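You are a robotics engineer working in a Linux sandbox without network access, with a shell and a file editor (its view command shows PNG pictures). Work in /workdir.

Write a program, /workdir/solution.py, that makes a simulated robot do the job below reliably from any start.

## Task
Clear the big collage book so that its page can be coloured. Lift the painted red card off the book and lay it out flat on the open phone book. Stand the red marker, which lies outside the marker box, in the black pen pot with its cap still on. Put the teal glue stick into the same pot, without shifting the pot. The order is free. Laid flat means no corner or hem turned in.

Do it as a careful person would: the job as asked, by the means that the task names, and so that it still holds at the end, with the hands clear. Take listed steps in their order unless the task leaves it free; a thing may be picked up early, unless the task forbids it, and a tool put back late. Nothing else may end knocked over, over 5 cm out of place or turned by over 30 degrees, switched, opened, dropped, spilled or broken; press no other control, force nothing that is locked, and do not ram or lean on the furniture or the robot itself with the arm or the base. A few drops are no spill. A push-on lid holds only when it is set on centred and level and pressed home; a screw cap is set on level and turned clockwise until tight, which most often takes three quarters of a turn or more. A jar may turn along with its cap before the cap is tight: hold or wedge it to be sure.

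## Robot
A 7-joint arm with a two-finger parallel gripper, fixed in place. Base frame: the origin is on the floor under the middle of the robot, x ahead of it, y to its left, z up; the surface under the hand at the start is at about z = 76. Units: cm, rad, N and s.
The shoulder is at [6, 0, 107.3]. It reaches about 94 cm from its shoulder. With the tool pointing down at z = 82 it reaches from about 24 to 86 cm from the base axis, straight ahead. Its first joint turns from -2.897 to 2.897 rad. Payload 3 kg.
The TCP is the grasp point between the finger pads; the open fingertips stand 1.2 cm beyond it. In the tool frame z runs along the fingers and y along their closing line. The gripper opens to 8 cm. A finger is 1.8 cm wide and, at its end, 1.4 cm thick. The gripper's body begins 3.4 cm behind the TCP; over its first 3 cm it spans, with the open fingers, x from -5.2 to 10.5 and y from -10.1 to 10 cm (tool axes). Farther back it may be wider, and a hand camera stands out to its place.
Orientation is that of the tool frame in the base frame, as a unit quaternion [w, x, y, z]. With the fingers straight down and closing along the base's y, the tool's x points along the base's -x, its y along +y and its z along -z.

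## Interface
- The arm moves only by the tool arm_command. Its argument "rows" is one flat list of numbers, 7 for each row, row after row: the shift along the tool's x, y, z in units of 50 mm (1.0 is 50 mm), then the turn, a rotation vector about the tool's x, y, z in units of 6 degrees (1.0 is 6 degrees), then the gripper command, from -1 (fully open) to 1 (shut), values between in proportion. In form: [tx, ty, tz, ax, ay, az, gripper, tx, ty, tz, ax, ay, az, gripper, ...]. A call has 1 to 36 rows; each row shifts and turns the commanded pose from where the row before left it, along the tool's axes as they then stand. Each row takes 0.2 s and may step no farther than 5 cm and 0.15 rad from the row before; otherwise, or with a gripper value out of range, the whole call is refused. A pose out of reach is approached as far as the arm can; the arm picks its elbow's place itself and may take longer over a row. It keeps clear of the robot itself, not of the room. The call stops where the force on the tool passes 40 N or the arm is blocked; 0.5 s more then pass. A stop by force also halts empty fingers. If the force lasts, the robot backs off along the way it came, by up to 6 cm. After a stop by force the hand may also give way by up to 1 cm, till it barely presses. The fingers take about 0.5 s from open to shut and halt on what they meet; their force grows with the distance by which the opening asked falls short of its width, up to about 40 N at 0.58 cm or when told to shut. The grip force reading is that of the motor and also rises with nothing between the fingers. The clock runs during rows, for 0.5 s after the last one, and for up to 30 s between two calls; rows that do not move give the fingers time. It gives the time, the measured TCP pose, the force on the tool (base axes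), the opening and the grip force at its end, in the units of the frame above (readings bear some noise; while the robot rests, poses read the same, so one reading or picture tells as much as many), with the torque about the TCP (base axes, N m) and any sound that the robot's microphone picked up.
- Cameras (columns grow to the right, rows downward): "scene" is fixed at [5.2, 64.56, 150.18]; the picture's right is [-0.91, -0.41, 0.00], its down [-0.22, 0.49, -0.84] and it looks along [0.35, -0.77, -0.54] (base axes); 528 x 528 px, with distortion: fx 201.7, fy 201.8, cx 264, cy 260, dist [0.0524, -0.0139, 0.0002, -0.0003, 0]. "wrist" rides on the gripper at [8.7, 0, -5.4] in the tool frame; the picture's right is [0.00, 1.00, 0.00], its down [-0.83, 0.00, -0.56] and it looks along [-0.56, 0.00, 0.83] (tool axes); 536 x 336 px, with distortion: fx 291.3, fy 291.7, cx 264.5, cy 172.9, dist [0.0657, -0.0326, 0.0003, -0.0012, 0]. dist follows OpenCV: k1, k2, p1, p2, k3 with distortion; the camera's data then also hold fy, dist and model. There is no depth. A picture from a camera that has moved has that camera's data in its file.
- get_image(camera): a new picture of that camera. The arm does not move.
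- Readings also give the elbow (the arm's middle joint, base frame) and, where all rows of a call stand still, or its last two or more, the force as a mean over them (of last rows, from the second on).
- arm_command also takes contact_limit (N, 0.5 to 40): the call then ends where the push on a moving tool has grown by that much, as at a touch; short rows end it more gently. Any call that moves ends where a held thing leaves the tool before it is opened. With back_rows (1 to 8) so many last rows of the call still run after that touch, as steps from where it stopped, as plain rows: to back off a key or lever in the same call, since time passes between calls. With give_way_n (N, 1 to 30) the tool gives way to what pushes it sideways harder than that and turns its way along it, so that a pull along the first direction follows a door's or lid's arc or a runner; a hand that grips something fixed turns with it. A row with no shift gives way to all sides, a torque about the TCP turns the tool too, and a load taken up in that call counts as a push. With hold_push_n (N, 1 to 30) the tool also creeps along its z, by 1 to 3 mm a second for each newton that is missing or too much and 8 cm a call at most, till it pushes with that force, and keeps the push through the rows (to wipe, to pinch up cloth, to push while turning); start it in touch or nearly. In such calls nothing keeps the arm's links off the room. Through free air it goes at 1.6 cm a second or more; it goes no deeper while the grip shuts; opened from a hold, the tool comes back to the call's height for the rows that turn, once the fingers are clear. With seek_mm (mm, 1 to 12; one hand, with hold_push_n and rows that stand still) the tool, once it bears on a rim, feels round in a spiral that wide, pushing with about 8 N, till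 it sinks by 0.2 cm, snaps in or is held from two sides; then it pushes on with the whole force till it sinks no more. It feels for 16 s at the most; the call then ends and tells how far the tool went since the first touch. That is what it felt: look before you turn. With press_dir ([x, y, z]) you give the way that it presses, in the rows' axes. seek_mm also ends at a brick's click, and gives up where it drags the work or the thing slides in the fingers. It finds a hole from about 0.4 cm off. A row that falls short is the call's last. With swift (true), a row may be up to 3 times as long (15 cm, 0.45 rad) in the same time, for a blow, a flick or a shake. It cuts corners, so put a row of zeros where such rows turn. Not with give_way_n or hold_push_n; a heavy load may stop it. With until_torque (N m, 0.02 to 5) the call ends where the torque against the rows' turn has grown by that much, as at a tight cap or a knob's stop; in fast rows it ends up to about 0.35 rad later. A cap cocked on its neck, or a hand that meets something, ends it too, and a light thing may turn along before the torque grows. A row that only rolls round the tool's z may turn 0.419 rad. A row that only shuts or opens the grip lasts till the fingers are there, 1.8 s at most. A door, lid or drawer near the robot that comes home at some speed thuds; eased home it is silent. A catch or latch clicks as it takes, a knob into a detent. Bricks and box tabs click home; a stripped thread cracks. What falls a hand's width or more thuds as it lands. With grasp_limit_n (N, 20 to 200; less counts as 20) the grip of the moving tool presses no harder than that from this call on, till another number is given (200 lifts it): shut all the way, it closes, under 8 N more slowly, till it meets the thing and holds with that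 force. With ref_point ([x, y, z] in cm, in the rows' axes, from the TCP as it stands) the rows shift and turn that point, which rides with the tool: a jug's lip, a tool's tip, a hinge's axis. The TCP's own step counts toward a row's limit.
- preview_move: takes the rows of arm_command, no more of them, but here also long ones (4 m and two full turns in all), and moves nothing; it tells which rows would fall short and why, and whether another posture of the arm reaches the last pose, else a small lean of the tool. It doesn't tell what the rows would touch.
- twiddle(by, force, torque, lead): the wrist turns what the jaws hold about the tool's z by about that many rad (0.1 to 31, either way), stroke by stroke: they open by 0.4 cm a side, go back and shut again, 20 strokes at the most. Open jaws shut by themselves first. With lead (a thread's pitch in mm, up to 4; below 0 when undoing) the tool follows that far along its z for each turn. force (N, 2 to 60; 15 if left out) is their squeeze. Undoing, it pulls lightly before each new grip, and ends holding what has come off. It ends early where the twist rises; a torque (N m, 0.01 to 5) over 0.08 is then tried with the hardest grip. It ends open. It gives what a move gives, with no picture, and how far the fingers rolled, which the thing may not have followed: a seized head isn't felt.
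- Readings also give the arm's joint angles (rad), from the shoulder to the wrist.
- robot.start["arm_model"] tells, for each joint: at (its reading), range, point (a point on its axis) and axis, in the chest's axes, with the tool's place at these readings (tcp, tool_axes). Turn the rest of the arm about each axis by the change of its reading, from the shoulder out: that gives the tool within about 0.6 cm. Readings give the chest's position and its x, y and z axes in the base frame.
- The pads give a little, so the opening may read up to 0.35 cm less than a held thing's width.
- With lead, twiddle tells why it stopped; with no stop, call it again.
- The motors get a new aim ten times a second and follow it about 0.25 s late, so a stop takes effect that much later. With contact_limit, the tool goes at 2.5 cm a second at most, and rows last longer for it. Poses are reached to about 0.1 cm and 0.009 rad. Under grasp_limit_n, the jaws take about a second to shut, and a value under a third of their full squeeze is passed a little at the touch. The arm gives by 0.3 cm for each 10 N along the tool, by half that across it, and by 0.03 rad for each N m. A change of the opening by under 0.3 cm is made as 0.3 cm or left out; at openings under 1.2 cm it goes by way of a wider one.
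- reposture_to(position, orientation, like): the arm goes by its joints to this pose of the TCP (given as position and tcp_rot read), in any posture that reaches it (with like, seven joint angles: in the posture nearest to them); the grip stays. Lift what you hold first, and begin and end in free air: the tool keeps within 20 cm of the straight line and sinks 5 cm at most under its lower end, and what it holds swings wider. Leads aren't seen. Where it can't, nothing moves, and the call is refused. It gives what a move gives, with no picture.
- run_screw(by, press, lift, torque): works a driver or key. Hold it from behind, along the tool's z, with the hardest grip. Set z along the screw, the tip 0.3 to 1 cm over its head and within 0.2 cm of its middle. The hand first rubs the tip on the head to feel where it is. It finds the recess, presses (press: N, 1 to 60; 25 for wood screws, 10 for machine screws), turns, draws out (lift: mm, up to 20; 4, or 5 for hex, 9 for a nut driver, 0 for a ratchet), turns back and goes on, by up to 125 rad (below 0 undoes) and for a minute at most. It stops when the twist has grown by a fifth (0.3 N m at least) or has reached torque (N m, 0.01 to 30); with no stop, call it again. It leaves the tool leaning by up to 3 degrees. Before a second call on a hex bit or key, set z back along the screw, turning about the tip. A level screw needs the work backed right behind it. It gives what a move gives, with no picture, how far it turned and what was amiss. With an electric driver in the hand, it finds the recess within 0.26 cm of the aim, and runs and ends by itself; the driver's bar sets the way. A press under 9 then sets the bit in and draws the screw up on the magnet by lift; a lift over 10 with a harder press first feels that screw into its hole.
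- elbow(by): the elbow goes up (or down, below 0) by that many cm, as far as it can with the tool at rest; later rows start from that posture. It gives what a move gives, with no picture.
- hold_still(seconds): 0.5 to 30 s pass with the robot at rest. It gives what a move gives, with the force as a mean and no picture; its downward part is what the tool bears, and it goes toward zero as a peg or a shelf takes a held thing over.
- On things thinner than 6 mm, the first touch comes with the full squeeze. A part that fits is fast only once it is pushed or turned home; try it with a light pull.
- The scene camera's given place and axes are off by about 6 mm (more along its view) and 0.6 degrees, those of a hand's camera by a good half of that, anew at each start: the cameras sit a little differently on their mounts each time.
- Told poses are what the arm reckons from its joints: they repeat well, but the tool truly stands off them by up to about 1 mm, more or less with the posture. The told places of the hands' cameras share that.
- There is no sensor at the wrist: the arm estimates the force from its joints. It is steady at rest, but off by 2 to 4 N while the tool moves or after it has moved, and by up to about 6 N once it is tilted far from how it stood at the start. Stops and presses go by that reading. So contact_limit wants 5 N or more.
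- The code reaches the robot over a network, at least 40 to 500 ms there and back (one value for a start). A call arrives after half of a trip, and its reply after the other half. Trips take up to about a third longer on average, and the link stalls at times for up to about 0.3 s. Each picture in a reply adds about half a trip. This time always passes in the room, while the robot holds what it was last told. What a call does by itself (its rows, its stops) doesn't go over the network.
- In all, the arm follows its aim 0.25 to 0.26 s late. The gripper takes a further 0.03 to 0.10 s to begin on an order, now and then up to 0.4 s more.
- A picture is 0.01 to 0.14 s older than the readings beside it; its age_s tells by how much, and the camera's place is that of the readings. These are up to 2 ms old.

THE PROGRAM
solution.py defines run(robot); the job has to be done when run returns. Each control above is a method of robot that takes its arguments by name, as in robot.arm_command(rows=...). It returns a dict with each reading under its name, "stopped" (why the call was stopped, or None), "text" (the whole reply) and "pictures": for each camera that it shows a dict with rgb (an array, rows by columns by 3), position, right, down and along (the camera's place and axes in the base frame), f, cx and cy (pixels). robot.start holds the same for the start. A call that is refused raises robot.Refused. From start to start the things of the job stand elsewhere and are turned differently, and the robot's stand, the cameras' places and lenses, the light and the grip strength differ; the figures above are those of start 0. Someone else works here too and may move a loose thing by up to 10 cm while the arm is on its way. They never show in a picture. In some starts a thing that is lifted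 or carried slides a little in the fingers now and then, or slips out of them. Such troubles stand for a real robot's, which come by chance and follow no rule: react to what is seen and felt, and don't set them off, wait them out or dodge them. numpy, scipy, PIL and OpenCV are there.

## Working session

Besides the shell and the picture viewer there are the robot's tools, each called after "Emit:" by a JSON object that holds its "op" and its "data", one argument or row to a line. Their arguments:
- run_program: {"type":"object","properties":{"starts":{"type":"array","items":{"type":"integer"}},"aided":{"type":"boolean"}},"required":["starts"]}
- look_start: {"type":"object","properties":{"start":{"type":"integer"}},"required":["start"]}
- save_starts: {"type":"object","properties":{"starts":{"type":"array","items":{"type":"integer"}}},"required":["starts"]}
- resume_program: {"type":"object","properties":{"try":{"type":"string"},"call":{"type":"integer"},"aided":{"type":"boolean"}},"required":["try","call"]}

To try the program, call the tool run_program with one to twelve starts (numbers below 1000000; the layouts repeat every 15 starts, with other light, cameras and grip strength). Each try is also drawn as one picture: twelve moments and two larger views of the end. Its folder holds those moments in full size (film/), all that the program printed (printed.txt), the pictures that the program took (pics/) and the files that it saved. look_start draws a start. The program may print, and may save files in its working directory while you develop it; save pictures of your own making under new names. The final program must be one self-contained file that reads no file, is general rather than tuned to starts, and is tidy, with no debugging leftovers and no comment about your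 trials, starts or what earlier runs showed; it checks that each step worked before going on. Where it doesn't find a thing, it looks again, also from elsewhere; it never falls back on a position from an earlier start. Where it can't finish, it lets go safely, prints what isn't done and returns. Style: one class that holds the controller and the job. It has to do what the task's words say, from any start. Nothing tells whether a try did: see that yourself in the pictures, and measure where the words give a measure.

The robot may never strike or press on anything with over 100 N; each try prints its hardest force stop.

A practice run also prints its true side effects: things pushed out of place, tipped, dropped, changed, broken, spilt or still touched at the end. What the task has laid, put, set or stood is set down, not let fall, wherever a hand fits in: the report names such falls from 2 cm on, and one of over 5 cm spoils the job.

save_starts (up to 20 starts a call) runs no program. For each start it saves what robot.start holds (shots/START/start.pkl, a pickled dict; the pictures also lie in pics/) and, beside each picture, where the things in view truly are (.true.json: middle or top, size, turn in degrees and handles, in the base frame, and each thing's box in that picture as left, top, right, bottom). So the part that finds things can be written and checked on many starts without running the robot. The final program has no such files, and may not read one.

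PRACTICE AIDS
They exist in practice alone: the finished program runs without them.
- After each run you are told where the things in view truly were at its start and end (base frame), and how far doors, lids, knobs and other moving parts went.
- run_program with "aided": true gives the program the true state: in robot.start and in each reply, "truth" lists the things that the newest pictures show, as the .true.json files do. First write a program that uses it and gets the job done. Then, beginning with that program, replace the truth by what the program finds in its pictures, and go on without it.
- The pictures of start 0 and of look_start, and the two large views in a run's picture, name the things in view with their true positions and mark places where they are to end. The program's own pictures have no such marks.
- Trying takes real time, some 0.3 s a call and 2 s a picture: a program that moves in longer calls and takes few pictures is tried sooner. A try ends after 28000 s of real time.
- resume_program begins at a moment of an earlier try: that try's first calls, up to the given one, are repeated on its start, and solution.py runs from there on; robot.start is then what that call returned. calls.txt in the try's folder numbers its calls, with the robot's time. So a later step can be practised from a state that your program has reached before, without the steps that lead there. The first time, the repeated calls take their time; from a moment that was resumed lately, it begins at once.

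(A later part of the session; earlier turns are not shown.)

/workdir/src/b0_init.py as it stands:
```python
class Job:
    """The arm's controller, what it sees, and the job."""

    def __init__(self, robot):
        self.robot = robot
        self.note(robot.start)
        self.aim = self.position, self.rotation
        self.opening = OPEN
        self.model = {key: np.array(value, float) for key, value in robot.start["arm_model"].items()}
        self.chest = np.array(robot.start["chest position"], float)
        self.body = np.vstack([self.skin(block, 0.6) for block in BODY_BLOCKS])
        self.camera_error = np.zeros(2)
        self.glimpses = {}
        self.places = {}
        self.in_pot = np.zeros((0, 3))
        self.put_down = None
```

```bash
cd /workdir; ls; wc -l src/* dev/*; cat dev/build.sh; cat dev/wrap.py
```

```text
__pycache__
dev
final.py
pics
runs
shots
solution.py
src
start0
     64 src/a2_patterns.py
     54 src/a_head.py
     17 src/b0_init.py
     55 src/b2_clear.py
    113 src/b_arm.py
     20 src/c_look.py
    168 src/d_see.py
    155 src/e_card.py
    187 src/f_sticks.py
      4 dev/build.sh
     23 dev/collect.py
     20 dev/e1.py
     10 dev/e10.py
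     12 dev/e11.py
     26 dev/e12.py
     22 dev/e13.py
     15 dev/e2.py
     17 dev/e3.py
     17 dev/e4.py
     14 dev/e5.py
     18 dev/e6.py
     11 dev/e7.py
     12 dev/e8.py
     13 dev/e9.py
     19 dev/fo.py
     17 dev/hv.py
     47 dev/kin.py
     77 dev/lib.py
   4576 dev/m.png
      2 dev/mk.sh
      9 dev/mont.py
      8 dev/o1.txt
      7 dev/o2.txt
     19 dev/plan_test.py
      7 dev/pm.py
     33 dev/pt.py
  11320 dev/s.png
      2 dev/show.sh
     14 dev/t1.py
     15 dev/t2.py
     16 dev/t3.py
      6 dev/t4.py
      8 dev/t5.py
     15 dev/tab.py
     12 dev/vis.py
  12205 dev/w.png
     53 dev/wrap.py
  29554 total
#!/bin/bash
cd /workdir; cat src/a_head.py src/a2_patterns.py src/b0_init.py src/b_arm.py src/b2_clear.py src/c_look.py src/d_see.py src/e_card.py src/f_sticks.py > final.py
if [ "$1" = final ]; then cp final.py solution.py; else
(cat final.py; echo "TRACE='refine follow travel calibrate push_card plan_scoop lift_card lay_card card_is_laid plan_grasp pick_stick plan_release glue_is_in marker_is_in attempt in_hand rim_is_below'.split()"; echo "def DEV(job): job.work()"; [ -n "$1" ] && cat dev/$1; cat dev/wrap.py) > solution.py; fi; python3 -m py_compile solution.py


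# ---- development wrapper
import pickle, traceback
np.set_printoptions(precision=2, suppress=True, linewidth=200)
def log(*a):
    with open('log.txt', 'a') as f: print(*a, file=f)
class Link:
    def __init__(s, r): s.r = r; s.start = r.start; s.Refused = r.Refused; s.t = 0; s.calls = 0; s.n = 0; s.T = {}; s.seen(r.start)
    def seen(s, o):
        for t in o.get('truth') or []:
            n = t['name']; c = t.get('centre')
            if n in ('red marker', 'teal glue stick', 'pen pot', 'painted red card', 'old phone book', 'big glue book', 'green cutting mat') and n in s.T and np.linalg.norm(np.subtract(c, s.T[n]['centre'])) > 0.15:
                j = s.job; log('      TRUE', n, c, t.get('yaw', ''), t.get('tilt', ''), t.get('own_corners', ''), 'in tool', j.rotation.T @ (c - j.position) if j.opening == 0 else '')
            s.T[n] = t
    def __getattr__(s, k):
        def f(**a):
            s.calls += 1; o = getattr(s.r, k)(**a); s.t = o.get('time_s', s.t)
            if o.get('stopped'): log('   stop', s.calls, k, o['position'], o['force'], o['stopped'][:70])
            if 'sound' in o or 'heard' in o.get('text', ''): log('   SOUND', s.calls, o.get('sound'))
            if k == 'get_image':
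                s.seen(o); j = s.job; pickle.dump((o['pictures'][a['camera']], j.position, j.rotation, dict(s.T), j.width), open(f'p{s.n:02d}.pkl', 'wb')); s.n += 1
            return o
        return f
def brief(x):
    if isinstance(x, (tuple, list)): return '(' + ' '.join(brief(v) for v in x[:8]) + ')'
    if isinstance(x, np.ndarray): return str(x) if x.ndim == 1 else 'M'
    if isinstance(x, dict): return 'pic'
    return f'{x:.2f}' if isinstance(x, float) else str(x)[:40]
def traced(name):
    fn = getattr(Job, name)
    def g(self, *a, **k):
        try: r = fn(self, *a, **k)
        except Exception as e: log(f'{self.robot.t:.0f}s c{self.robot.calls}', name, brief(a), 'RAISED', repr(e)); raise
        if name == 'refine' and not k and self.surveying: return r
        if name in ('follow', 'travel') and r: return r
        extra = self.camera_error if name == 'calibrate' else (self.position, self.width) if name in ('follow', 'travel', 'lift_card', 'pick_stick') else ''
        log(f'{self.robot.t:.0f}s c{self.robot.calls} p{self.robot.n - 1}', name, '' if name == 'follow' else brief(a), '->', brief(r[-1] if name == 'plan_scoop' else r), brief(extra)); return r
    setattr(Job, name, g)
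Job.surveying = False
_survey, _spot = Job.survey, Job.spot
def survey(self, *a):
    self.surveying = True; _survey(self, *a); self.surveying = False; log(f'{self.robot.t:.0f}s p{self.robot.n - 1} survey', a, {k: round(v[0], 2) for k, v in self.glimpses.items()})
def spot(self, name, *a):
    was = self.surveying; self.surveying = True; r = _spot(self, name, *a); self.surveying = was
    if not was: log(f'{self.robot.t:.0f}s c{self.robot.calls} p{self.robot.n - 1} spot', name, brief(r))
    return r
Job.survey, Job.spot = survey, spot
for _n in TRACE:
    if hasattr(Job, _n): traced(_n)
def run(robot):
    link = Link(robot); job = Job(link); link.job = job
    DEV(job)
```

```bash
cd /workdir; cat src/a_head.py; cat src/a2_patterns.py | cut -c1-220; cat src/b0_init.py src/b_arm.py src/b2_clear.py
```

```text
"""Clears the collage book: the card onto the phone book, glue stick and marker into the pot.

Lengths are in cm and angles in degrees, unless they are joint angles. Places are in the base frame.
"""
import cv2
import numpy as np
from scipy.spatial.transform import Rotation

DESK = 76.0
TRAVEL = DESK + 30.0
UP = np.array([0.0, 0.0, 1.0])

# The hand, in the tool frame. A block is its span in x, y and z.
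OPEN = 8.0
TIP = 1.23
CAMERA = np.array([8.7, 0.0, -5.4])
SIGHT = 24.0
HALF_TURN = np.diag([-1.0, -1.0, 1.0])
BODY_BLOCKS = [((-2.5, 2.5), (-9.4, 9.4), (-5.0, -3.55)), ((-2.5, 2.5), (-10.4, 10.4), (-12.5, -5.0)),
               ((-5.2, -2.5), (-2.0, 2.0), (-9.0, -4.7)), ((7.3, 9.0), (-2.2, 2.2), (-9.0, -4.2)),
               ((9.0, 11.0), (-2.2, 2.2), (-9.0, -5.6)), ((2.5, 11.7), (-2.2, 2.2), (-12.0, -7.0)),
               ((-2.0, 2.0), (-10.0, 10.0), (-16.0, -12.5)), ((-4.5, 4.5), (-4.5, 4.5), (-20.0, -12.0))]
LINK_RADIUS = 6.5

# Places to look from when a thing is sought: (distance from the base, bearing).
SURVEY = [(68, 25), (42, 30), (45, 58), (68, -2), (68, 52), (42, -5), (78, 15), (45, 85), (60, -35)]


def turn(axis, degrees):
    return Rotation.from_euler(axis, degrees, degrees=True).as_matrix()


def toward(heading):
    """The level unit vector of a heading."""
    return np.array([np.cos(np.radians(heading)), np.sin(np.radians(heading)), 0.0])


def heading_of(vector):
    return float(np.degrees(np.arctan2(vector[1], vector[0])))


def wrapped(degrees):
    return (degrees + 180) % 360 - 180


def ramp(values, zero, one):
    return np.clip((values - zero) / (one - zero), 0, 1)


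def tool(heading, pitch=0.0, roll=0.0):
    """Fingers down with the camera behind them; pitch swings them toward the heading."""
    return turn("z", heading) @ np.diag([-1.0, 1.0, -1.0]) @ turn("y", -pitch) @ turn("x", roll)


def both_sides(tint, start, end, inner, outer, weight=1.0):
    return [(tint, start, end, inner, outer, weight), (tint, start, end, -outer, -inner, weight)]


# How things look from above. A patch is (tint, from and to along the thing, from and to on its
# left, weight). The patches lie "height" over what the thing rests on, are looked at from
# "distance", and have to fit at "least" so well.
LOOKS = {
    "card": dict(height=0.05, distance=33, least=0.72, patches=[
        ("red", -9.5, -0.8, -6.6, 6.6, 3), ("red", 0.8, 7.0, -6.6, -1.5, 2),
        ("not red", 1.6, 6.2, -0.4, 3.4, 2),
        ("red", -10.0, -9.4, -5.0, 7.0, 1), ("not red", -10.6, -10.0, -7.0, 7.0, 1),
        ("not red", 10.0, 10.6, -7.0, 7.0, 1),
        *both_sides("red", -10.0, 7.0, 6.5, 7.1), *both_sides("not red", -10.0, 7.0, 7.1, 7.7)]),
    "collage book": dict(height=2.15, distance=34, least=0.82, patches=[
        ("green", -2.5, -0.8, -11.0, 11.0, 2), ("green", -0.8, 0.0, -11.0, 11.0, 1),
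        ("not green", 0.0, 0.8, -11.0, 11.0, 2), ("not pale", 1.0, 8.0, -10.0, 5.0, 2),
        ("not dark", 1.0, 8.0, -10.0, 5.0, 1), ("not green", 1.0, 8.0, -11.7, -10.7, 1),
        ("green", 1.0, 8.0, -12.4, -11.9, 1)]),
    "phone book": dict(height=1.0, distance=40, least=0.78, patches=[
        ("pale", -9.8, 9.8, -13.4, 13.4, 5),
        ("pale", -10.3, -9.5, -13.4, 13.4, 1), ("not pale", -11.1, -10.3, -13.4, 13.4, 1),
        ("pale", 9.5, 10.3, -13.4, 13.4, 1), ("not pale", 10.3, 11.1, -13.4, 13.4, 1),
        *both_sides("pale", -9.8, 9.8, 13.1, 13.9), *both_sides("not pale", -9.8, 9.8, 13.9, 14.7)]),
    "glue stick": dict(height=1.15, distance=25, least=0.65, patches=[
        ("red", -4.3, -3.3, -0.8, 0.8, 2), ("teal", -2.4, 1.7, -0.9, 0.9, 4),
        ("pale", 1.8, 4.2, -0.8, 0.8, 2), ("not red", -5.0, -4.4, -0.8, 0.8, 0.5),
        *both_sides("not teal", -2.4, 1.7, 0.9, 1.5, 0.5)]),
    "marker": dict(height=0.9, distance=28, least=0.75, patches=[
        ("red", 6.1, 6.9, -0.6, 0.6, 2), ("red", -2.7, -2.0, -0.6, 0.6, 2),
        ("red or pale", -2.7, 6.9, -0.8, 0.8, 3), ("black", -6.6, -2.9, -0.6, 0.6, 3),
        ("not red", 7.0, 7.7, -0.6, 0.6, 1), *both_sides("not black", -6.6, -2.9, 1.1, 1.9),
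        *both_sides("not red", -2.7, 6.9, 1.1, 1.9),
        *both_sides("not red or pale", -2.7, 6.9, 0.9, 1.5)]),
    "pot": dict(height=0.4, distance=32, least=0.45),
}

# What the hand has to keep clear of: (from and to along the thing, from and to on its left, top).
# The collage book is measured from the middle of its page's near edge. Its other half bears the
# marker box, whose lid reaches over the hinge.
BLOCKS = {
    "collage book": [(-0.2, 30.0, -12.0, 6.3, 2.15), (-0.6, 20.0, 6.3, 26.5, 4.4),
                     (-0.6, 30.0, 6.3, 36.0, 2.15)],
    "phone book": [(-10.4, 10.4, -14.2, 14.2, 1.0), (-10.4, -8.3, -14.2, 14.2, 1.7)],
    "glue stick": [(-4.4, 4.4, -1.0, 1.0, 2.3)],
    "marker": [(-6.9, 6.9, -0.8, 0.8, 1.9)],
}
BOOKS = ("collage book", "phone book")
PAGE = DESK + 2.15
PHONE_PAGE = DESK + 1.0
PHONE_PAGE_SIZE, SPINE_WIDTH = np.array([18.6, 27.8]), 2.0
CARD_SIZE = np.array([20.0, 14.2])
OVERHANG = 3.6
POT_RADIUS, POT_WALL, POT_HEIGHT, POT_FLOOR = 4.0, 0.4, 9.8, 0.4

# A stick's heading points to the end that is to go down. A grip is (place along the stick,
# 1 if that end goes down and -1 if the other does, how much it is shunned).
STICKS = {
    "glue stick": dict(radius=1.0, half=4.35, lean=42, grips=[(-2.3, 1, 0), (0.8, -1, 40)]),
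    "marker": dict(radius=0.75, half=6.9, lean=25,
                   grips=[(-3.8, 1, 0), (-4.6, 1, 6), (-5.6, 1, 14), (-1.7, 1, 25), (5.0, -1, 40)]),
}


class Job:
    """The arm's controller, what it sees, and the job."""

    def __init__(self, robot):
        self.robot = robot
        self.note(robot.start)
        self.aim = self.position, self.rotation
        self.opening = OPEN
        self.model = {key: np.array(value, float) for key, value in robot.start["arm_model"].items()}
        self.chest = np.array(robot.start["chest position"], float)
        self.body = np.vstack([self.skin(block, 0.6) for block in BODY_BLOCKS])
        self.camera_error = np.zeros(2)
        self.glimpses = {}
        self.places = {}
        self.in_pot = np.zeros((0, 3))
        self.put_down = None

    # ---------------------------------------------------------------- the arm

    def note(self, reply):
        w, x, y, z = reply["tcp_rot"]
        self.position = np.array(reply["position"], float)
        self.rotation = Rotation.from_quat([x, y, z, w]).as_matrix()
        self.width = reply["gripper_width"]
        self.joints = np.array(reply["joint angles"], float)

    def follow(self, poses, step=4.0, swing=0.14, **options):
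        """Goes through poses (place, rotation, opening) and tells whether it got to the last."""
        rows, aims = [], []
        place, rotation = self.aim
        for goal, goal_rotation, opening in poses:
            spin = Rotation.from_matrix(rotation.T @ goal_rotation).as_rotvec()
            shift = goal - place
            count = int(max(np.linalg.norm(shift) / step, np.linalg.norm(spin) / swing)) + 1
            for _ in range(count):
                rows.append([*(rotation.T @ shift / count / 5), *(np.degrees(spin) / count / 6),
                             1 - opening / 4])
                place = place + shift / count
                rotation = rotation @ Rotation.from_rotvec(spin / count).as_matrix()
                aims.append((place, rotation))
            self.opening = opening
        for first in range(0, len(rows), 36):
            batch = rows[first:first + 36]
            reply = self.robot.arm_command(rows=np.ravel(batch).tolist(), **options)
            self.note(reply)
            self.aim = aims[first + len(batch) - 1]
            arrived = not reply["stopped"] and self.is_at(*self.aim)
            if not arrived or "hold_push_n" in options:
                self.aim = self.position, self.rotation
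            if not arrived:
                return False
        return True

    def is_at(self, place, rotation):
        askew = Rotation.from_matrix(self.rotation.T @ rotation).magnitude()
        return np.linalg.norm(self.position - place) < 0.8 and askew < 0.06

    def move(self, place, rotation=None, **options):
        rotation = self.aim[1] if rotation is None else rotation
        return self.follow([(np.array(place, float), rotation, self.opening)], **options)

    def shift(self, by, **options):
        return self.move(self.aim[0] + by, **options)

    def set_jaws(self, opening, rows=3):
        """Opens or shuts the jaws evenly over so many rows."""
        start = self.width if opening > self.width else opening
        stages = np.linspace(start, opening, rows + 1)[1:]
        return self.follow([(*self.aim, stage) for stage in stages])

    def touch_down(self, lowest):
        """Sinks slowly to that height at most, and tells whether it met something."""
        return not self.move([*self.aim[0][:2], lowest], step=0.1, contact_limit=5)

    def rise(self):
        if self.aim[0][2] < TRAVEL - 1:
            self.move([*self.aim[0][:2], TRAVEL])

    def travel(self, place, rotation, posture):
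        """Goes to a pose from above, with the arm near the given posture."""
        self.rise()
        above = np.array([*place[:2], max(place[2], TRAVEL)])
        x, y, z, w = Rotation.from_matrix(rotation).as_quat().tolist()
        try:
            self.note(self.robot.reposture_to(position=above.tolist(), orientation=[w, x, y, z],
                                              like=posture.tolist()))
        except self.robot.Refused:
            return self.move(above, rotation) and self.move(place)
        self.aim = self.position, self.rotation
        return self.is_at(above, rotation) and self.move(place, rotation)

    def forward(self, angles):
        """For each set of joint angles: the joints' places and axes, the TCP and its rotation."""
        rotation = np.tile(np.eye(3), (len(angles), 1, 1))
        origin = np.tile(self.chest, (len(angles), 1))
        places, axes = [], []
        for joint, (point, axis) in enumerate(zip(self.model["point"], self.model["axis"])):
            places.append(origin + rotation @ point)
            axes.append(rotation @ axis)
            change = angles[:, joint] - self.model["at"][joint]
            rotation = rotation @ Rotation.from_rotvec(np.outer(change, axis)).as_matrix()
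            origin = places[-1] - rotation @ point
        return (np.stack(places, 1), np.stack(axes, 1), origin + rotation @ self.model["tcp"],
                rotation @ self.model["tool_axes"].T)

    def posture(self, place, rotation):
        """The joint angles for a pose that keep farthest from the limits, and how far that is."""
        low, high = self.model["range"].T.copy()
        low[5] = 0.0
        low[2], high[2] = -1.2, 1.2
        bearing = np.radians(heading_of(place))
        angles = np.array([[bearing, 0.3, 0.0, 2.0, forearm, 1.0, wrist]
                           for forearm in (-1.6, 0.0, 1.6) for wrist in (-2.4, -0.8, 0.8)])
        for tries_left in range(50, 0, -1):
            places, axes, tcp, reached = self.forward(angles)
            spin = Rotation.from_matrix(rotation @ reached.transpose(0, 2, 1)).as_rotvec()
            error = np.hstack([(place - tcp) / 30, spin])[..., None]
            motion = np.concatenate([np.cross(axes, tcp[:, None] - places) / 30, axes], 2)
            jacobian = motion.transpose(0, 2, 1)
            inverse = motion @ np.linalg.inv(jacobian @ motion + 1e-4 * np.eye(6))
            inward = np.exp(np.minimum(low - angles, 0) / 0.2) - np.exp(np.minimum(angles - high, 0) / 0.2)
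            inward[:, 2] -= 0.2 * angles[:, 2]
            inward = inward[..., None] * (0.5 if tries_left > 6 else 0.0)
            change = (inward + inverse @ (error - jacobian @ inward))[..., 0]
            angles += change * (0.3 / np.maximum(np.abs(change).max(1, keepdims=True), 0.3))
        spare = np.minimum(angles - low, high - angles).min(1)
        spare[np.abs(error).max((1, 2)) > 5e-3] = -1.0
        best = np.argmax(np.minimum(spare, 0.5) - 0.01 * np.abs(angles - self.joints).sum(1))
        return angles[best], spare[best]

    # ---------------------------------------------------------------- room for the hand

    @staticmethod
    def skin(block, spacing):
        """Points on the faces of a block."""
        lines = [np.linspace(low, high, int((high - low) / spacing) + 2) for low, high in block]
        points = np.stack(np.meshgrid(*lines), -1).reshape(-1, 3)
        return points[(points[..., None] == np.array(block)).any((1, 2))]

    @staticmethod
    def fingers(opening):
        """Points on the fingers, which grow thicker behind their pads."""
        x, across, z = Job.skin(((-0.95, 0.95), (0.0, 1.0), (-3.55, TIP)), 0.25).T
        y = opening / 2 + across * np.clip(1.4 - 0.65 * (z + 0.1), 1.4, 2.8)
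        return np.vstack([np.stack([x, y, z], 1), np.stack([x, -y, z], 1)])

    def local(self, name, points):
        """Points in the frame of a thing: along it, to its left, and over the desk."""
        place, heading = self.places[name]
        return (points - [*place[:2], DESK]) @ turn("z", heading)

    def ground(self, place):
        """The height of what lies under a place."""
        tops = [0.0]
        for name in set(BOOKS) & set(self.places):
            u, v, _ = self.local(name, place)
            tops += [top for u0, u1, v0, v1, top in BLOCKS[name] if u0 < u < u1 and v0 < v < v1]
        return DESK + max(tops)

    def room(self, points, names):
        """The least distance between points and the named things, as far as they are known."""
        gaps = [np.inf]
        for name in set(names) & set(self.places):
            u, v, height = self.local(name, points).T
            if name == "pot":
                aside = np.abs(np.hypot(u, v) - POT_RADIUS + POT_WALL / 2) - POT_WALL / 2
                gaps.append(np.hypot(np.maximum(aside, 0), np.maximum(height - POT_HEIGHT, 0)).min())
                continue
            for u0, u1, v0, v1, top in BLOCKS[name]:
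                beyond = [u - np.clip(u, u0, u1), v - np.clip(v, v0, v1), np.maximum(height - top, 0)]
                gaps.append(np.linalg.norm(beyond, axis=0).min())
        return min(gaps)

    def body_room(self, place, rotation, names):
        points = place + self.body @ rotation.T
        return min(self.room(points, names), points[:, 2].min() - DESK)

    def safe_posture(self, place, rotation, spare=0.2):
        """A posture for a pose in which the forearm and wrist are clear of things, or None."""
        posture, left = self.posture(place, rotation)
        joints = self.forward(posture[None])[0][0]
        links = np.vstack([np.linspace(joints[3], joints[4], 12), np.linspace(joints[5], joints[6], 4)])
        clear = min(self.room(links, self.places), links[:, 2].min() - DESK) > LINK_RADIUS + 1.5
        return posture if clear and left > spare else None
```

```bash
cd /workdir; cat src/c_look.py src/d_see.py
```

```text
    # ---------------------------------------------------------------- the camera

    def look(self, target, distance, heading=None, aside=0.0):
        """A picture of a place, taken from above or, if that is far out, from nearer the robot."""
        bearing = heading_of(target)
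        slant = np.clip(np.hypot(*target[:2]) - 66.0, 0.0, 26.0) * 1.5
        ray = toward(bearing) * np.sin(np.radians(slant)) - UP * np.cos(np.radians(slant))
        lean = Rotation.from_rotvec(toward(bearing - 90) * np.radians(slant)).as_matrix()
        for way in (bearing if heading is None else heading, bearing, bearing + 60, bearing - 60):
            rotation = lean @ tool(way, -SIGHT)
            place = target - ray * distance - rotation @ CAMERA + rotation[:, 1] * aside
            posture, spare = self.posture(place, rotation)
            if spare < 0.1:
                continue
            near = np.abs(posture - self.joints).max() < 1.2
            if not (near and self.aim[0][2] > DESK + 16 and self.move(place, rotation)):
                self.travel(place, rotation, posture)
            break
        return self.snap()

    def snap(self):
        """A picture of the hand's camera, with how much each pixel is like each tint."""
        picture = dict(self.robot.get_image(camera="wrist")["pictures"]["wrist"])
        logs = np.log(cv2.GaussianBlur(picture["rgb"].astype(np.float32), (0, 0), 0.6) + 6)
        r, g, b = cv2.split(logs)
        light, warm, blue = (r + g + b) / 3, r - g, b - (r + g) / 2
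        around = cv2.medianBlur(np.uint8(light * 40), 41) / np.float32(40)
        tints = {
            "red": ramp(warm + np.minimum(b - g, 0), 0.2, 0.5),
            "teal": ramp(warm, -0.25, -0.45) * ramp(b - g, -0.15, -0.05),
            "green": ramp(warm, -0.08, -0.17) * ramp(b - g, -0.05, -0.12) * ramp(b - g, -0.5, -0.4),
            "pale": (ramp(abs(warm - 0.06), 0.27, 0.15) * ramp(abs(blue + 0.1), 0.32, 0.18)
                     * ramp(light, 4.15, 4.5)),
            "dark": ramp(light, 4.5, 4.1) * ramp(warm, 0.6, 0.3),
            "black": ramp(around - light, 0.1, 0.35) * ramp(light, 4.4, 4.0) * ramp(warm, 0.4, 0.2)}
        tints["red or pale"] = np.minimum(tints["red"] + tints["pale"], 1)
        tints.update({"not " + name: 1 - tint for name, tint in list(tints.items())})
        rows, columns = np.indices(light.shape)
        fingers = ((rows > picture["cy"] + 0.24 * picture["fy"])
                   & (abs(columns - picture["cx"]) > (self.width / 2 - 0.45) * picture["f"] / 9.3))
        picture["tints"] = {name: np.where(fingers, np.float32(np.nan), tint)
                            for name, tint in {**tints, "blue": blue}.items()}
        picture["position"] = picture["position"] + self.camera_error @ [picture["right"], picture["down"]]
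        return picture

    @staticmethod
    def top_view(picture, names, centre, heading, half, scale):
        """Tints on a level grid, NaN where unseen: rows run along the heading, columns to its left."""
        along, across = (np.arange(-count, count + 1, dtype=np.float32) * scale for count in half)
        axes = np.array([picture["right"], picture["down"], picture["along"]])
        start, ahead, left = np.float32([axes @ (centre - picture["position"]),
                                         axes @ toward(heading), axes @ toward(heading + 90)])
        x, y, z = (start[i] + ahead[i] * along[:, None] + left[i] * across for i in range(3))
        x, y = x / np.maximum(z, 1e-3), y / np.maximum(z, 1e-3)
        k1, k2, p1, p2, k3 = picture["dist"]
        rr = np.minimum(x * x + y * y, 2)
        bulge = 1 + rr * (k1 + rr * (k2 + rr * k3))
        column = picture["f"] * (x * bulge + 2 * p1 * x * y + p2 * (rr + 2 * x * x)) + picture["cx"]
        row = picture["fy"] * (y * bulge + 2 * p2 * x * y + p1 * (rr + 2 * y * y)) + picture["cy"]
        return {name: cv2.remap(picture["tints"][name], np.float32(column), np.float32(row),
                                cv2.INTER_LINEAR, borderValue=np.nan)
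                for name in names}

    def match(self, picture, patches, centre, reach, scale, headings, unseen=0.3):
        """Where patches fit best within reach of a place: (fit from 0 to 1, place, heading)."""
        cells = np.round(np.array([patch[1:5] for patch in patches]) / scale).astype(int)
        steps = int(reach / scale)
        margin = np.abs(cells[:, :2]).max() + 1, np.abs(cells[:, 2:]).max() + 1
        weights = sum(patch[5] for patch in patches)
        best = (0.0, centre, 0.0)
        for heading in headings:
            view = self.top_view(picture, {patch[0] for patch in patches}, centre, heading,
                                 np.add(margin, steps), scale)
            sums = {name: cv2.integral(np.nan_to_num(tint, nan=unseen)) for name, tint in view.items()}
            total = 0.0
            for (name, *_, weight), (u0, u1, v0, v1) in zip(patches, cells):
                a, b, c, d = (sums[name][margin[0] + u:, margin[1] + v:][:2 * steps + 1, :2 * steps + 1]
                              for u in (u0, u1) for v in (v0, v1))
                share = (a - b - c + d) / ((u1 - u0) * (v1 - v0))
                total = total + np.log(np.float32(0.05 + 0.95 * share)) * (weight / weights)
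            u, v = np.array(np.unravel_index(total.argmax(), total.shape)) - steps - 0.5
            if np.exp(total.max()) > best[0]:
                place = centre + (toward(heading) * u + toward(heading + 90) * v) * scale
                best = float(np.exp(total.max())), place, float(heading)
        return best

    def match_pot(self, picture, centre, reach, scale):
        """The pot shows as a dark disc and a thin rim, both less blue than what lies round them."""
        steps, margin = int(reach / scale), int(5 / scale) + 1
        floor, rim = (self.top_view(picture, ("blue", "dark"), centre + UP * lift, 0,
                                    (steps + margin,) * 2, scale)
                      for lift in (0, POT_HEIGHT - POT_FLOOR - 0.15))

        def ring(view, name, radius, way):
            u, v = margin + np.round(toward(way)[:2] * radius / scale).astype(int)
            return view[name][u:u + 2 * steps + 1, v:v + 2 * steps + 1]

        total, ways = 0.0, np.arange(0, 360, 7.5)
        for way in ways:
            edge = ring(floor, "blue", 4.5, way) - ring(floor, "blue", 3.4, way)
            beside = np.minimum(ring(rim, "blue", 3.3, way), ring(rim, "blue", 4.3, way))
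            ridge = beside - ring(rim, "blue", 3.8, way)
            total += np.nan_to_num(np.tanh(edge / 0.1) * ring(floor, "dark", 3.2, way))
            total += np.nan_to_num(np.tanh(np.maximum(ridge, 0) / 0.1) * ring(rim, "dark", 3.8, way))
        total = cv2.GaussianBlur(total, (0, 0), 0.1 / scale)
        u, v = np.array(np.unravel_index(total.argmax(), total.shape)) - steps
        return float(total.max()) / (2 * len(ways)), centre + np.array([u, v, 0]) * scale, 0.0

    def spot(self, name, picture, centre, reach):
        """The best place for a thing within reach of a centre: (fit, place, heading)."""
        if name == "pot":
            return self.match_pot(picture, self.match_pot(picture, centre, reach, 0.2)[1], 1.0, 0.05)
        patches = LOOKS[name]["patches"]
        scale, step = (0.3, 6) if name in STICKS else (0.4, 4)
        _, place, heading = self.match(picture, patches, centre, reach, scale, np.arange(0, 360, step))
        return self.refine(name, picture, place, heading)

    def refine(self, name, picture, place, heading, unseen=0.3):
        for reach, scale, turns in ((1.2, 0.1, np.arange(-6, 7, 1.5)), (0.3, 0.05, np.arange(-1, 1.1, 0.5))):
            fit, place, heading = self.match(picture, LOOKS[name]["patches"], place, reach, scale,
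                                             heading + turns, unseen)
        return fit, place, heading

    def level(self, name, place):
        """The place at the height that the thing's patches would have there."""
        ground = DESK if name in (*BOOKS, "pot") else self.ground(place)
        return np.array([*place[:2], ground + LOOKS[name]["height"]])

    def survey(self, distance, bearing):
        """Looks over a part of the desk and notes where things seem to be."""
        middle = toward(bearing) * distance + UP * DESK
        picture = self.look(middle, 48)
        for name, looks in LOOKS.items():
            fit, place, heading = self.spot(name, picture, middle + UP * looks["height"], 45)
            if fit > max(looks["least"] - 0.15, self.glimpses.get(name, [0])[0]):
                self.glimpses[name] = fit, place, heading

    def inspect(self, name, place, heading):
        """Looks closely where a thing is thought to be; notes and tells whether it is there."""
        looks = LOOKS[name]
        for _ in range(3):
            # The picture's long side goes along the thing's.
            way = {"card": heading + 90, "collage book": heading, "phone book": heading}.get(name)
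            if way is not None:
                way = heading_of(place) + wrapped(2 * (way - heading_of(place))) / 2
            target = self.level(name, place)
            self.picture = self.look(target, looks["distance"], way, 9.0 * (self.opening == 0))
            fit, place, heading = self.spot(name, self.picture, target, 14)
            if fit < looks["least"] - 0.15:
                break
            if np.linalg.norm(self.level(name, place) - target) < 3 and fit > looks["least"]:
                self.places[name] = place, heading
                return True
        self.places.pop(name, None)
        return False

    def find(self, name):
        """The place and heading of a thing, looked at afresh and sought if need be."""
        if name in self.places and self.inspect(name, *self.places[name]):
            return self.places[name]
        for view in [None, *SURVEY]:
            if view:
                self.survey(*view)
            if name in self.glimpses and self.inspect(name, *self.glimpses.pop(name)[1:]):
                return self.places[name]
        raise RuntimeError(f"the {name} is nowhere to be seen")

    def confirm(self, name):
        """A last look from where the hand is; tells whether the thing is still in its place."""
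        fit, place, heading = self.refine(name, self.snap(), *self.places[name], unseen=0.85)
        if fit < LOOKS[name]["least"] or np.linalg.norm(place - self.places[name][0]) > 1.0:
            return False
        if name in STICKS:
            self.places[name] = place, heading
        return True

    def calibrate(self):
        """Finds how far the camera sits off its told place, by seeing the pot from two sides."""
        pot, _ = self.find("pot")
        first = self.picture
        second = self.look(pot, LOOKS["pot"]["distance"], heading_of(-np.array(first["down"])) - 50)
        fit, again, _ = self.spot("pot", second, pot, 3)
        frames = [np.array([picture["right"][:2], picture["down"][:2]]).T for picture in (first, second)]
        error = np.linalg.lstsq(frames[0] - frames[1], (again - pot)[:2], rcond=0.3)[0]
        if fit > LOOKS["pot"]["least"] and np.linalg.norm(error) < 0.9:
            self.camera_error += error
            self.places["pot"] = pot + [*frames[0] @ error, 0], 0.0
```

```bash
cd /workdir; cat src/e_card.py src/f_sticks.py; cat dev/plan_test.py
```

```text
    # ---------------------------------------------------------------- the card

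    def card_edge(self, heading):
        """The card's edge that faces against a heading: its middle, the way in, the card's depth."""
        centre, card_heading = self.places["card"]
        quarters = round(wrapped(heading - card_heading) / 90)
        inward, depth = card_heading + 90 * quarters, CARD_SIZE[quarters % 2]
        return centre - toward(inward) * depth / 2, inward, depth

    def push_card(self, heading, distance, sideways=0.0):
        """Slides the card along a heading with both fingertips behind its edge, never on it."""
        edge, inward, _ = self.card_edge(heading)
        start = edge - toward(inward) * 1.7 - toward(inward + 90) * sideways / 4.5
        half_turns = 180 * round(wrapped(heading_of(start) - inward) / 180)
        rotation = tool(inward + half_turns)
        ground = self.ground(start)
        hover = np.array([*start[:2], ground + 9])
        posture = self.safe_posture(hover - UP * 8, rotation, 0.1)
        self.set_jaws(OPEN)
        if posture is None or not self.travel(hover, rotation, posture):
            raise RuntimeError("the card's edge is out of reach")
        if not self.confirm("card"):
            return
        self.move([*start[:2], ground + TIP + 0.6])
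        if not self.touch_down(ground + TIP - 0.8):
            raise RuntimeError("the fingers found no page beside the card")
        self.move(self.position + toward(inward) * 0.8, rotation, step=0.25, hold_push_n=3)
        start, strokes = self.position, int(distance / 3) + 1
        for share in np.arange(1, strokes + 1) / strokes:
            goal = start + (toward(heading) * distance + toward(heading + 90) * sideways) * share
            rotation = tool(inward + half_turns + wrapped(heading - inward) * share)
            if not self.move([*goal[:2], self.position[2]], rotation, step=0.25, hold_push_n=3):
                break
        self.shift(UP * 3 - toward(heading) * 0.4, step=1.0)
        self.rise()

    def overhang(self):
        """How far the middle of the card's near edge stands out over the collage book's."""
        edge, _, _ = self.card_edge(self.places["collage book"][1])
        return -self.local("collage book", edge)[0]

    @staticmethod
    def scoop_pose(contact, heading, roll, opening, flipped):
        """The pose in which the lower finger's pad, pointing along a heading, is at a place."""
        rotation = tool(heading - 90, 0, -roll)
        place = contact + rotation[:, 1] * opening / 2 - rotation[:, 2] * (TIP - 0.8)
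        return place, rotation @ HALF_TURN if flipped else rotation, opening

    def plan_scoop(self):
        """A way to get a finger under the card's overhanging edge that keeps clear of the rest."""
        edge, inward, depth = self.card_edge(self.places["collage book"][1])
        limit = CARD_SIZE.sum() / 2 - depth / 2 - 3
        choices = [(aside, skew, flipped) for aside in np.arange(-limit, limit + 0.1, 0.5)
                   for skew in (0, -7, 7, -14, 14) for flipped in (False, True)]
        for aside, skew, flipped in sorted(choices, key=lambda c: abs(c[0]) + 0.35 * abs(c[1])):
            contact = np.array([*(edge + toward(inward + 90) * aside)[:2], PAGE - 0.08])
            heading = inward + skew
            under = [self.scoop_pose(contact + toward(heading) * on, heading, 50.5, OPEN, flipped)
                     for on in (-1.3, 0.4)]
            hinge = contact + toward(heading) * 0.4 + toward(inward) * depth
            raised = [self.scoop_pose(hinge + (UP * np.sin(np.radians(tilt)) - toward(inward)
                                               * np.cos(np.radians(tilt))) * depth,
                                      heading, 50.5 + 1.5 * tilt, OPEN, flipped) for tilt in range(1, 11)]
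            if all(self.room(place + self.body @ rotation.T, ("pot", *STICKS)) > 1.2
                   for place, rotation, _ in (*under, raised[-1])):
                posture = self.safe_posture(*under[0][:2])
                if posture is not None:
                    return under, raised, posture, (aside, skew, flipped, heading, depth)
        raise RuntimeError("there is no room to get under the card")

    def holds_card(self):
        return 0.04 < self.width < 0.6

    def lift_card(self):
        """Takes the card by its overhanging edge; returns how it is held, or None."""
        under, raised, posture, hold = self.plan_scoop()
        place, rotation, _ = under[0]
        self.set_jaws(OPEN)
        if not self.travel(place + UP * 12, rotation, posture):
            raise RuntimeError("the card's edge is out of reach")
        if not self.confirm("card"):
            return None
        if not (self.move(place + UP * 1.5, contact_limit=8) and self.move(place, step=0.3)
                and self.follow(under[1:], step=0.3) and self.follow(raised)):
            self.shift(-toward(hold[3]) * 1.5, step=0.5)
            return None
        self.set_jaws(0)
        if self.holds_card():
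            self.move([*self.aim[0][:2], DESK + 19], step=0.8)
        return hold if self.holds_card() else None

    def page_middle(self):
        """The middle of the phone book's open page, and the heading from its spine across it."""
        centre, heading = self.places["phone book"]
        return np.array([*(centre + toward(heading) * SPINE_WIDTH / 2)[:2], PHONE_PAGE]), heading

    def lay_card(self, aside, skew, flipped, heading, depth):
        """Sets the card's far edge on the phone book, then lowers the near edge on one finger."""
        middle, across = self.page_middle()
        inward = across if depth == CARD_SIZE.min() else across + 90
        hinge = middle + toward(inward) * (depth / 2 - 0.5) + toward(inward + 90) * aside

        def near_edge(tilt):
            tilt = np.radians(tilt)
            return hinge + UP * 0.1 + (UP * np.sin(tilt) - toward(inward) * np.cos(tilt)) * depth

        start = self.aim[0] + self.aim[1][:, 2] * (TIP - 0.8)
        way = np.array([*near_edge(41)[:2], start[2]]) - start
        swing = wrapped(inward + skew - heading)
        carry = [self.scoop_pose(start + way * share, heading + swing * share, 65.5 - 5.5 * share, 0, flipped)
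                 for share in np.linspace(0, 1, 25)[1:]]
        heading = inward + skew
        if not (self.follow(carry) and self.holds_card()):
            return
        self.follow([self.scoop_pose(near_edge(41) + UP * 0.3, heading, 60, 0, flipped)], step=0.6)
        self.set_jaws(OPEN, rows=8)
        self.follow([self.scoop_pose(near_edge(tilt), heading, 40 + (tilt - 9.5) * 1.38, OPEN, flipped)
                     for tilt in np.linspace(24, 9.5, 12)])
        self.shift(-toward(heading) * 2.5, step=0.3)

    def card_is_laid(self):
        """Whether the card lies flat on the phone book's page, with all of its corners."""
        if "phone book" not in self.places:
            return False
        centre, heading = self.find("card")
        middle, across = self.page_middle()
        corners = centre + np.array([toward(heading) * u + toward(heading + 90) * v
                                     for u in (-CARD_SIZE[0] / 2, CARD_SIZE[0] / 2)
                                     for v in (-CARD_SIZE[1] / 2, CARD_SIZE[1] / 2)])
        return (np.abs(((corners - middle) @ turn("z", across))[:, :2]) < PHONE_PAGE_SIZE / 2 + 0.5).all()

    def find_books(self):
        book, _ = self.find("collage book")
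        centre, heading = self.find("phone book")
        if toward(heading) @ (centre - book) < 0:
            self.places["phone book"] = centre, heading + 180

    def move_card(self):
        if not set(BOOKS) <= set(self.places):
            self.find_books()
            self.find("card")
        for _ in range(3):
            short = OVERHANG - self.overhang()
            if short < 0.7:
                break
            self.push_card(self.places["collage book"][1] + 180, short, short * 0.5)
            self.find("card")
        else:
            raise RuntimeError("the card does not slide")
        self.find("pot")
        hold = self.lift_card()
        if hold:
            self.lay_card(*hold)
            self.places["card"] = self.page_middle()[0], self.places["card"][1] + 90

    # ---------------------------------------------------------------- the glue stick and the marker

    def grasp_pose(self, name, along, down, lean, flipped):
        """The fingers on a lying stick, leaning toward the end that is to go down."""
        place, heading = self.places[name]
        rotation = tool(heading + 90 + 90 * down, -lean)
        tips = TIP * np.cos(np.radians(lean)) + 0.9 * np.sin(np.radians(lean))
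        grip = np.array([*(place + toward(heading) * along)[:2], self.ground(place) + tips])
        return grip, rotation @ HALF_TURN if flipped else rotation

    def plan_grasp(self, name):
        """The grasp with the most lean that has room, as the lean is what stands the stick up."""
        stick = STICKS[name]
        others = set(self.places) - {name, "card"}
        choices = [(shunned + stick["lean"] - lean + 15 * flipped, along, down, lean, flipped)
                   for along, down, shunned in stick["grips"]
                   for lean in range(stick["lean"], -1, -4) for flipped in (False, True)]
        for _, *grasp in sorted(choices):
            place, rotation = self.grasp_pose(name, *grasp)
            if self.body_room(place, rotation, others) > 0.5 and self.room(
                    place + self.body @ rotation.T, ["pot"]) > 0.9:
                posture = self.safe_posture(place, rotation, 0.12)
                if posture is not None:
                    return grasp, posture
        raise RuntimeError(f"there is no room to take the {name}")

    def holds_stick(self, name):
        return abs(self.width - 2 * STICKS[name]["radius"] + 0.1) < 0.4

    def pick_stick(self, name):
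        """Takes a stick; returns its foot and its direction in the tool frame, or None."""
        stick = STICKS[name]
        self.find(name)
        grasp, posture = self.plan_grasp(name)
        place, rotation = self.grasp_pose(name, *grasp)
        self.set_jaws(2 * stick["radius"] + 2.2)
        if not self.travel(place + UP * 7, rotation, posture):
            raise RuntimeError(f"the {name} is out of reach")
        if not self.confirm(name):
            return None
        place, rotation = self.grasp_pose(name, *grasp)
        self.move(place + UP * 6, rotation)
        if not self.move(place + UP * 0.9, contact_limit=8):
            return None
        self.touch_down(place[2] - 0.6)
        self.move(self.position + UP * 0.15, rotation)
        self.set_jaws(0)
        if not self.holds_stick(name):
            return None
        self.put_down = self.position, rotation, posture
        centre, heading = self.places[name]
        direction = toward(heading) * grasp[1]
        foot = np.array([*centre[:2], self.position[2] - 1.65 + stick["radius"]]) + direction * stick["half"]
        foot, direction = rotation.T @ (foot - self.position) * [1, 0, 1], rotation.T @ direction
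        self.shift(UP * 4, step=1.0)
        self.rise()
        return (foot, direction) if self.holds_stick(name) else None

    def plan_release(self, name, foot, direction):
        """A pose with the stick's foot low in the pot, and hand and stick clear of all else."""
        radius = STICKS[name]["radius"]
        pot = self.places["pot"][0]
        fingers = self.fingers(2 * radius + 0.5)
        shaft = foot - np.outer(np.linspace(0.3, 2 * STICKS[name]["half"], 25), direction)
        flip = HALF_TURN if direction[0] < 0 else np.eye(3)
        lean = np.degrees(np.arcsin(direction[2]))
        choices = []
        for tilt in (8, 13, 18, 23):
            rotation = tool(0, 90 - lean - tilt) @ flip
            hand = np.vstack([fingers, self.body]) @ rotation.T
            for ahead in np.arange(-2.2, 1.0, 0.4):
                for drop in np.arange(0.2, 4.5, 0.2):
                    low = np.array([ahead, 0, drop + radius * np.sin(np.radians(tilt))])
                    place = pot + low - rotation @ foot
                    if self.room(place + shaft @ rotation.T, ["pot"]) < radius + 0.35:
                        break
                    if self.room(place + hand, ["pot"]) > 0.4:
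                        choices += [(drop + tilt / 40, heading, place - pot, rotation)
                                    for heading in range(0, 360, 15)]
                        break
        poses = []
        for cost, heading, offset, rotation in choices:
            place, rotation = pot + turn("z", heading) @ offset, turn("z", heading) @ rotation
            if len(self.in_pot):
                gap = np.linalg.norm(place + shaft @ rotation.T - self.in_pot[:, None], axis=2).min()
                cost += 4 * max(radius + STICKS["glue stick"]["radius"] + 0.6 - gap, 0)
            poses.append((cost + abs(abs(wrapped(heading - heading_of(pot))) - 70) / 400, place, rotation))
        for _, place, rotation in sorted(poses, key=lambda pose: pose[0])[:150]:
            if self.body_room(place, rotation, set(self.places) - {name, "pot", "card"}) > 1.0:
                posture = self.safe_posture(place, rotation, 0.25)
                if posture is not None:
                    return place, rotation, posture
        raise RuntimeError(f"there is no room to put the {name} into the pot")

    def pot_stick(self, name):
        self.find("pot")
        held = self.pick_stick(name)
        if not held:
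            return
        self.find("pot")
        place, rotation, posture = self.plan_release(name, *held)
        hover = place + UP * (POT_HEIGHT + 2)
        if not (self.travel(hover, rotation, posture) and self.holds_stick(name)):
            return
        self.snap()
        self.move(place + UP * 5, contact_limit=6)
        self.snap()
        self.move(place, step=0.3, contact_limit=5)
        self.snap()
        self.set_jaws(2 * STICKS[name]["radius"] + 0.5, rows=4)
        self.put_down = None
        self.places.pop(name)
        self.shift(UP * 2.5, step=0.5)
        self.set_jaws(2 * STICKS[name]["radius"] + 2)
        self.shift(UP * 3 - rotation[:, 2] * 2, step=1.0)

    def seen_in_pot(self, tint, height, radius):
        """Where a tint shows inside the pot, taken to lie at that height over its floor."""
        centre, cells = self.places["pot"][0] + UP * height, int(radius / 0.1)
        view = self.top_view(self.picture, [tint], centre, 0, (cells, cells), 0.1)[tint]
        offsets = (np.argwhere(view > 0.5) - cells) * 0.1
        return centre + np.c_[offsets, np.zeros(len(offsets))][np.hypot(*offsets.T) < radius]

    def glue_is_in(self):
        self.find("pot")
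        body, knob, cap = (self.seen_in_pot(tint, height, radius) for tint, height, radius in
                           (("teal", 4.5, 3.4), ("red", 8.0, 3.7), ("pale", 1.5, 3.4)))
        if len(body) + len(knob) < 80:
            return False
        ends = [np.median(part, 0) for part in (cap, body, knob) if len(part) > 30]
        self.in_pot = np.linspace(ends[0] - UP * 0.7, ends[-1], 15)
        return True

    def marker_is_in(self):
        self.find("pot")
        return len(self.seen_in_pot("red or pale", 6.0, 3.7)) > 80 and "marker" not in self.places

    # ---------------------------------------------------------------- the job

    def let_go(self):
        """Lays down what is still held, and takes the hand clear."""
        if self.opening == 0 and self.width > 0.6 and self.put_down:
            place, rotation, posture = self.put_down
            self.travel(place + UP * 8, rotation, posture)
            self.move(place, step=0.4, contact_limit=6)
        if self.opening == 0:
            self.set_jaws(self.width + 2, rows=4)
        self.put_down = None
        self.rise()
        self.set_jaws(OPEN)

    def attempt(self, step, is_done):
        """Does a step until it is seen to be done; returns what went wrong, or None."""
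        trouble = None
        for _ in range(4):
            try:
                step()
                self.let_go()
                if is_done():
                    return None
                trouble = "it did not come to lie where it should"
            except (RuntimeError, self.robot.Refused) as error:
                trouble = str(error)
                self.let_go()
        return trouble

    def prepare(self):
        self.set_jaws(OPEN)
        self.survey(*SURVEY[0])
        self.survey(*SURVEY[1])
        self.calibrate()
        self.find("marker")

    def work(self):
        self.prepare()
        steps = {"the card is not laid on the phone book": (self.move_card, self.card_is_laid),
                 "the glue stick is not in the pot": (lambda: self.pot_stick("glue stick"), self.glue_is_in),
                 "the marker is not in the pot": (lambda: self.pot_stick("marker"), self.marker_is_in)}
        for failure, (step, is_done) in steps.items():
            trouble = self.attempt(step, is_done)
            if trouble:
                print(f"Not done: {failure}; {trouble}.")
        self.rise()


def run(robot):
    Job(robot).work()
import sys,pickle,time,numpy as np
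sys.path.insert(0,'/workdir'); from final import *
np.set_printoptions(precision=2,suppress=True,linewidth=170)
class R: start=pickle.load(open('/workdir/shots/0/start.pkl','rb'))
POTS=[(32.3,12.5),(36.4,29.1),(27.3,40),(31.1,18.4),(28.1,29.7),(36.9,39.6),(35.4,17.7),(38.2,45.7),(41.1,17.2),(41.1,26.5),(35.3,18.2),(39.7,47.5),(45.8,15.8),(30.3,19.2),(39.7,27.4)]
def scene(k):
    j=Job(R); o=np.array([*{0:(5,-15),2:(0,-5),3:(0,-5),4:(0,10),12:(5,-5),14:(0,5)}.get(k,(0,0)),0])
    j.places={n:(np.array(p)+o,h) for n,(p,h) in {'card':([54.9,35,78.2],90),'collage book':([51.4,38.8,78.15],1),'phone book':([65.1,15.55,77],-90),'glue stick':([83.6,23.9,77.3],63),'marker':([42.3,55,76.9],180)}.items()}
    j.places['pot']=np.array([*POTS[k],76.4]),0; return j
if __name__=='__main__':
  for k in range(15):
    j=scene(k); t=time.time(); s=f'{k} scoop {j.plan_scoop()[-1][:3]}'
    for n in STICKS:
        g,q=j.plan_grasp(n); p,Rm=j.grasp_pose(n,*g); c,h=j.places[n]; d=toward(h)*g[1]
        foot=Rm.T@(np.array([*c[:2],p[2]-1.5+STICKS[n]['radius']])+d*STICKS[n]['half']-p); d=Rm.T@d
        P,Q,q2=j.plan_release(n,foot,d); F=P+Q@foot-j.places['pot'][0]
        s+=f' | {g} z {P[2]:.1f} foot {F} tilt {np.degrees(np.arccos(-(Q@d)[2])):.0f} head {heading_of(Q[:,2]):.0f}'
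        j.places.pop(n); j.in_pot=np.linspace(j.places['pot'][0]+[*F[:2],.8],j.places['pot'][0]+toward(heading_of(Q[:,2]))*2.6+[0,0,8],15)
    print(s.replace('np.float64',''),round(time.time()-t,1))
```

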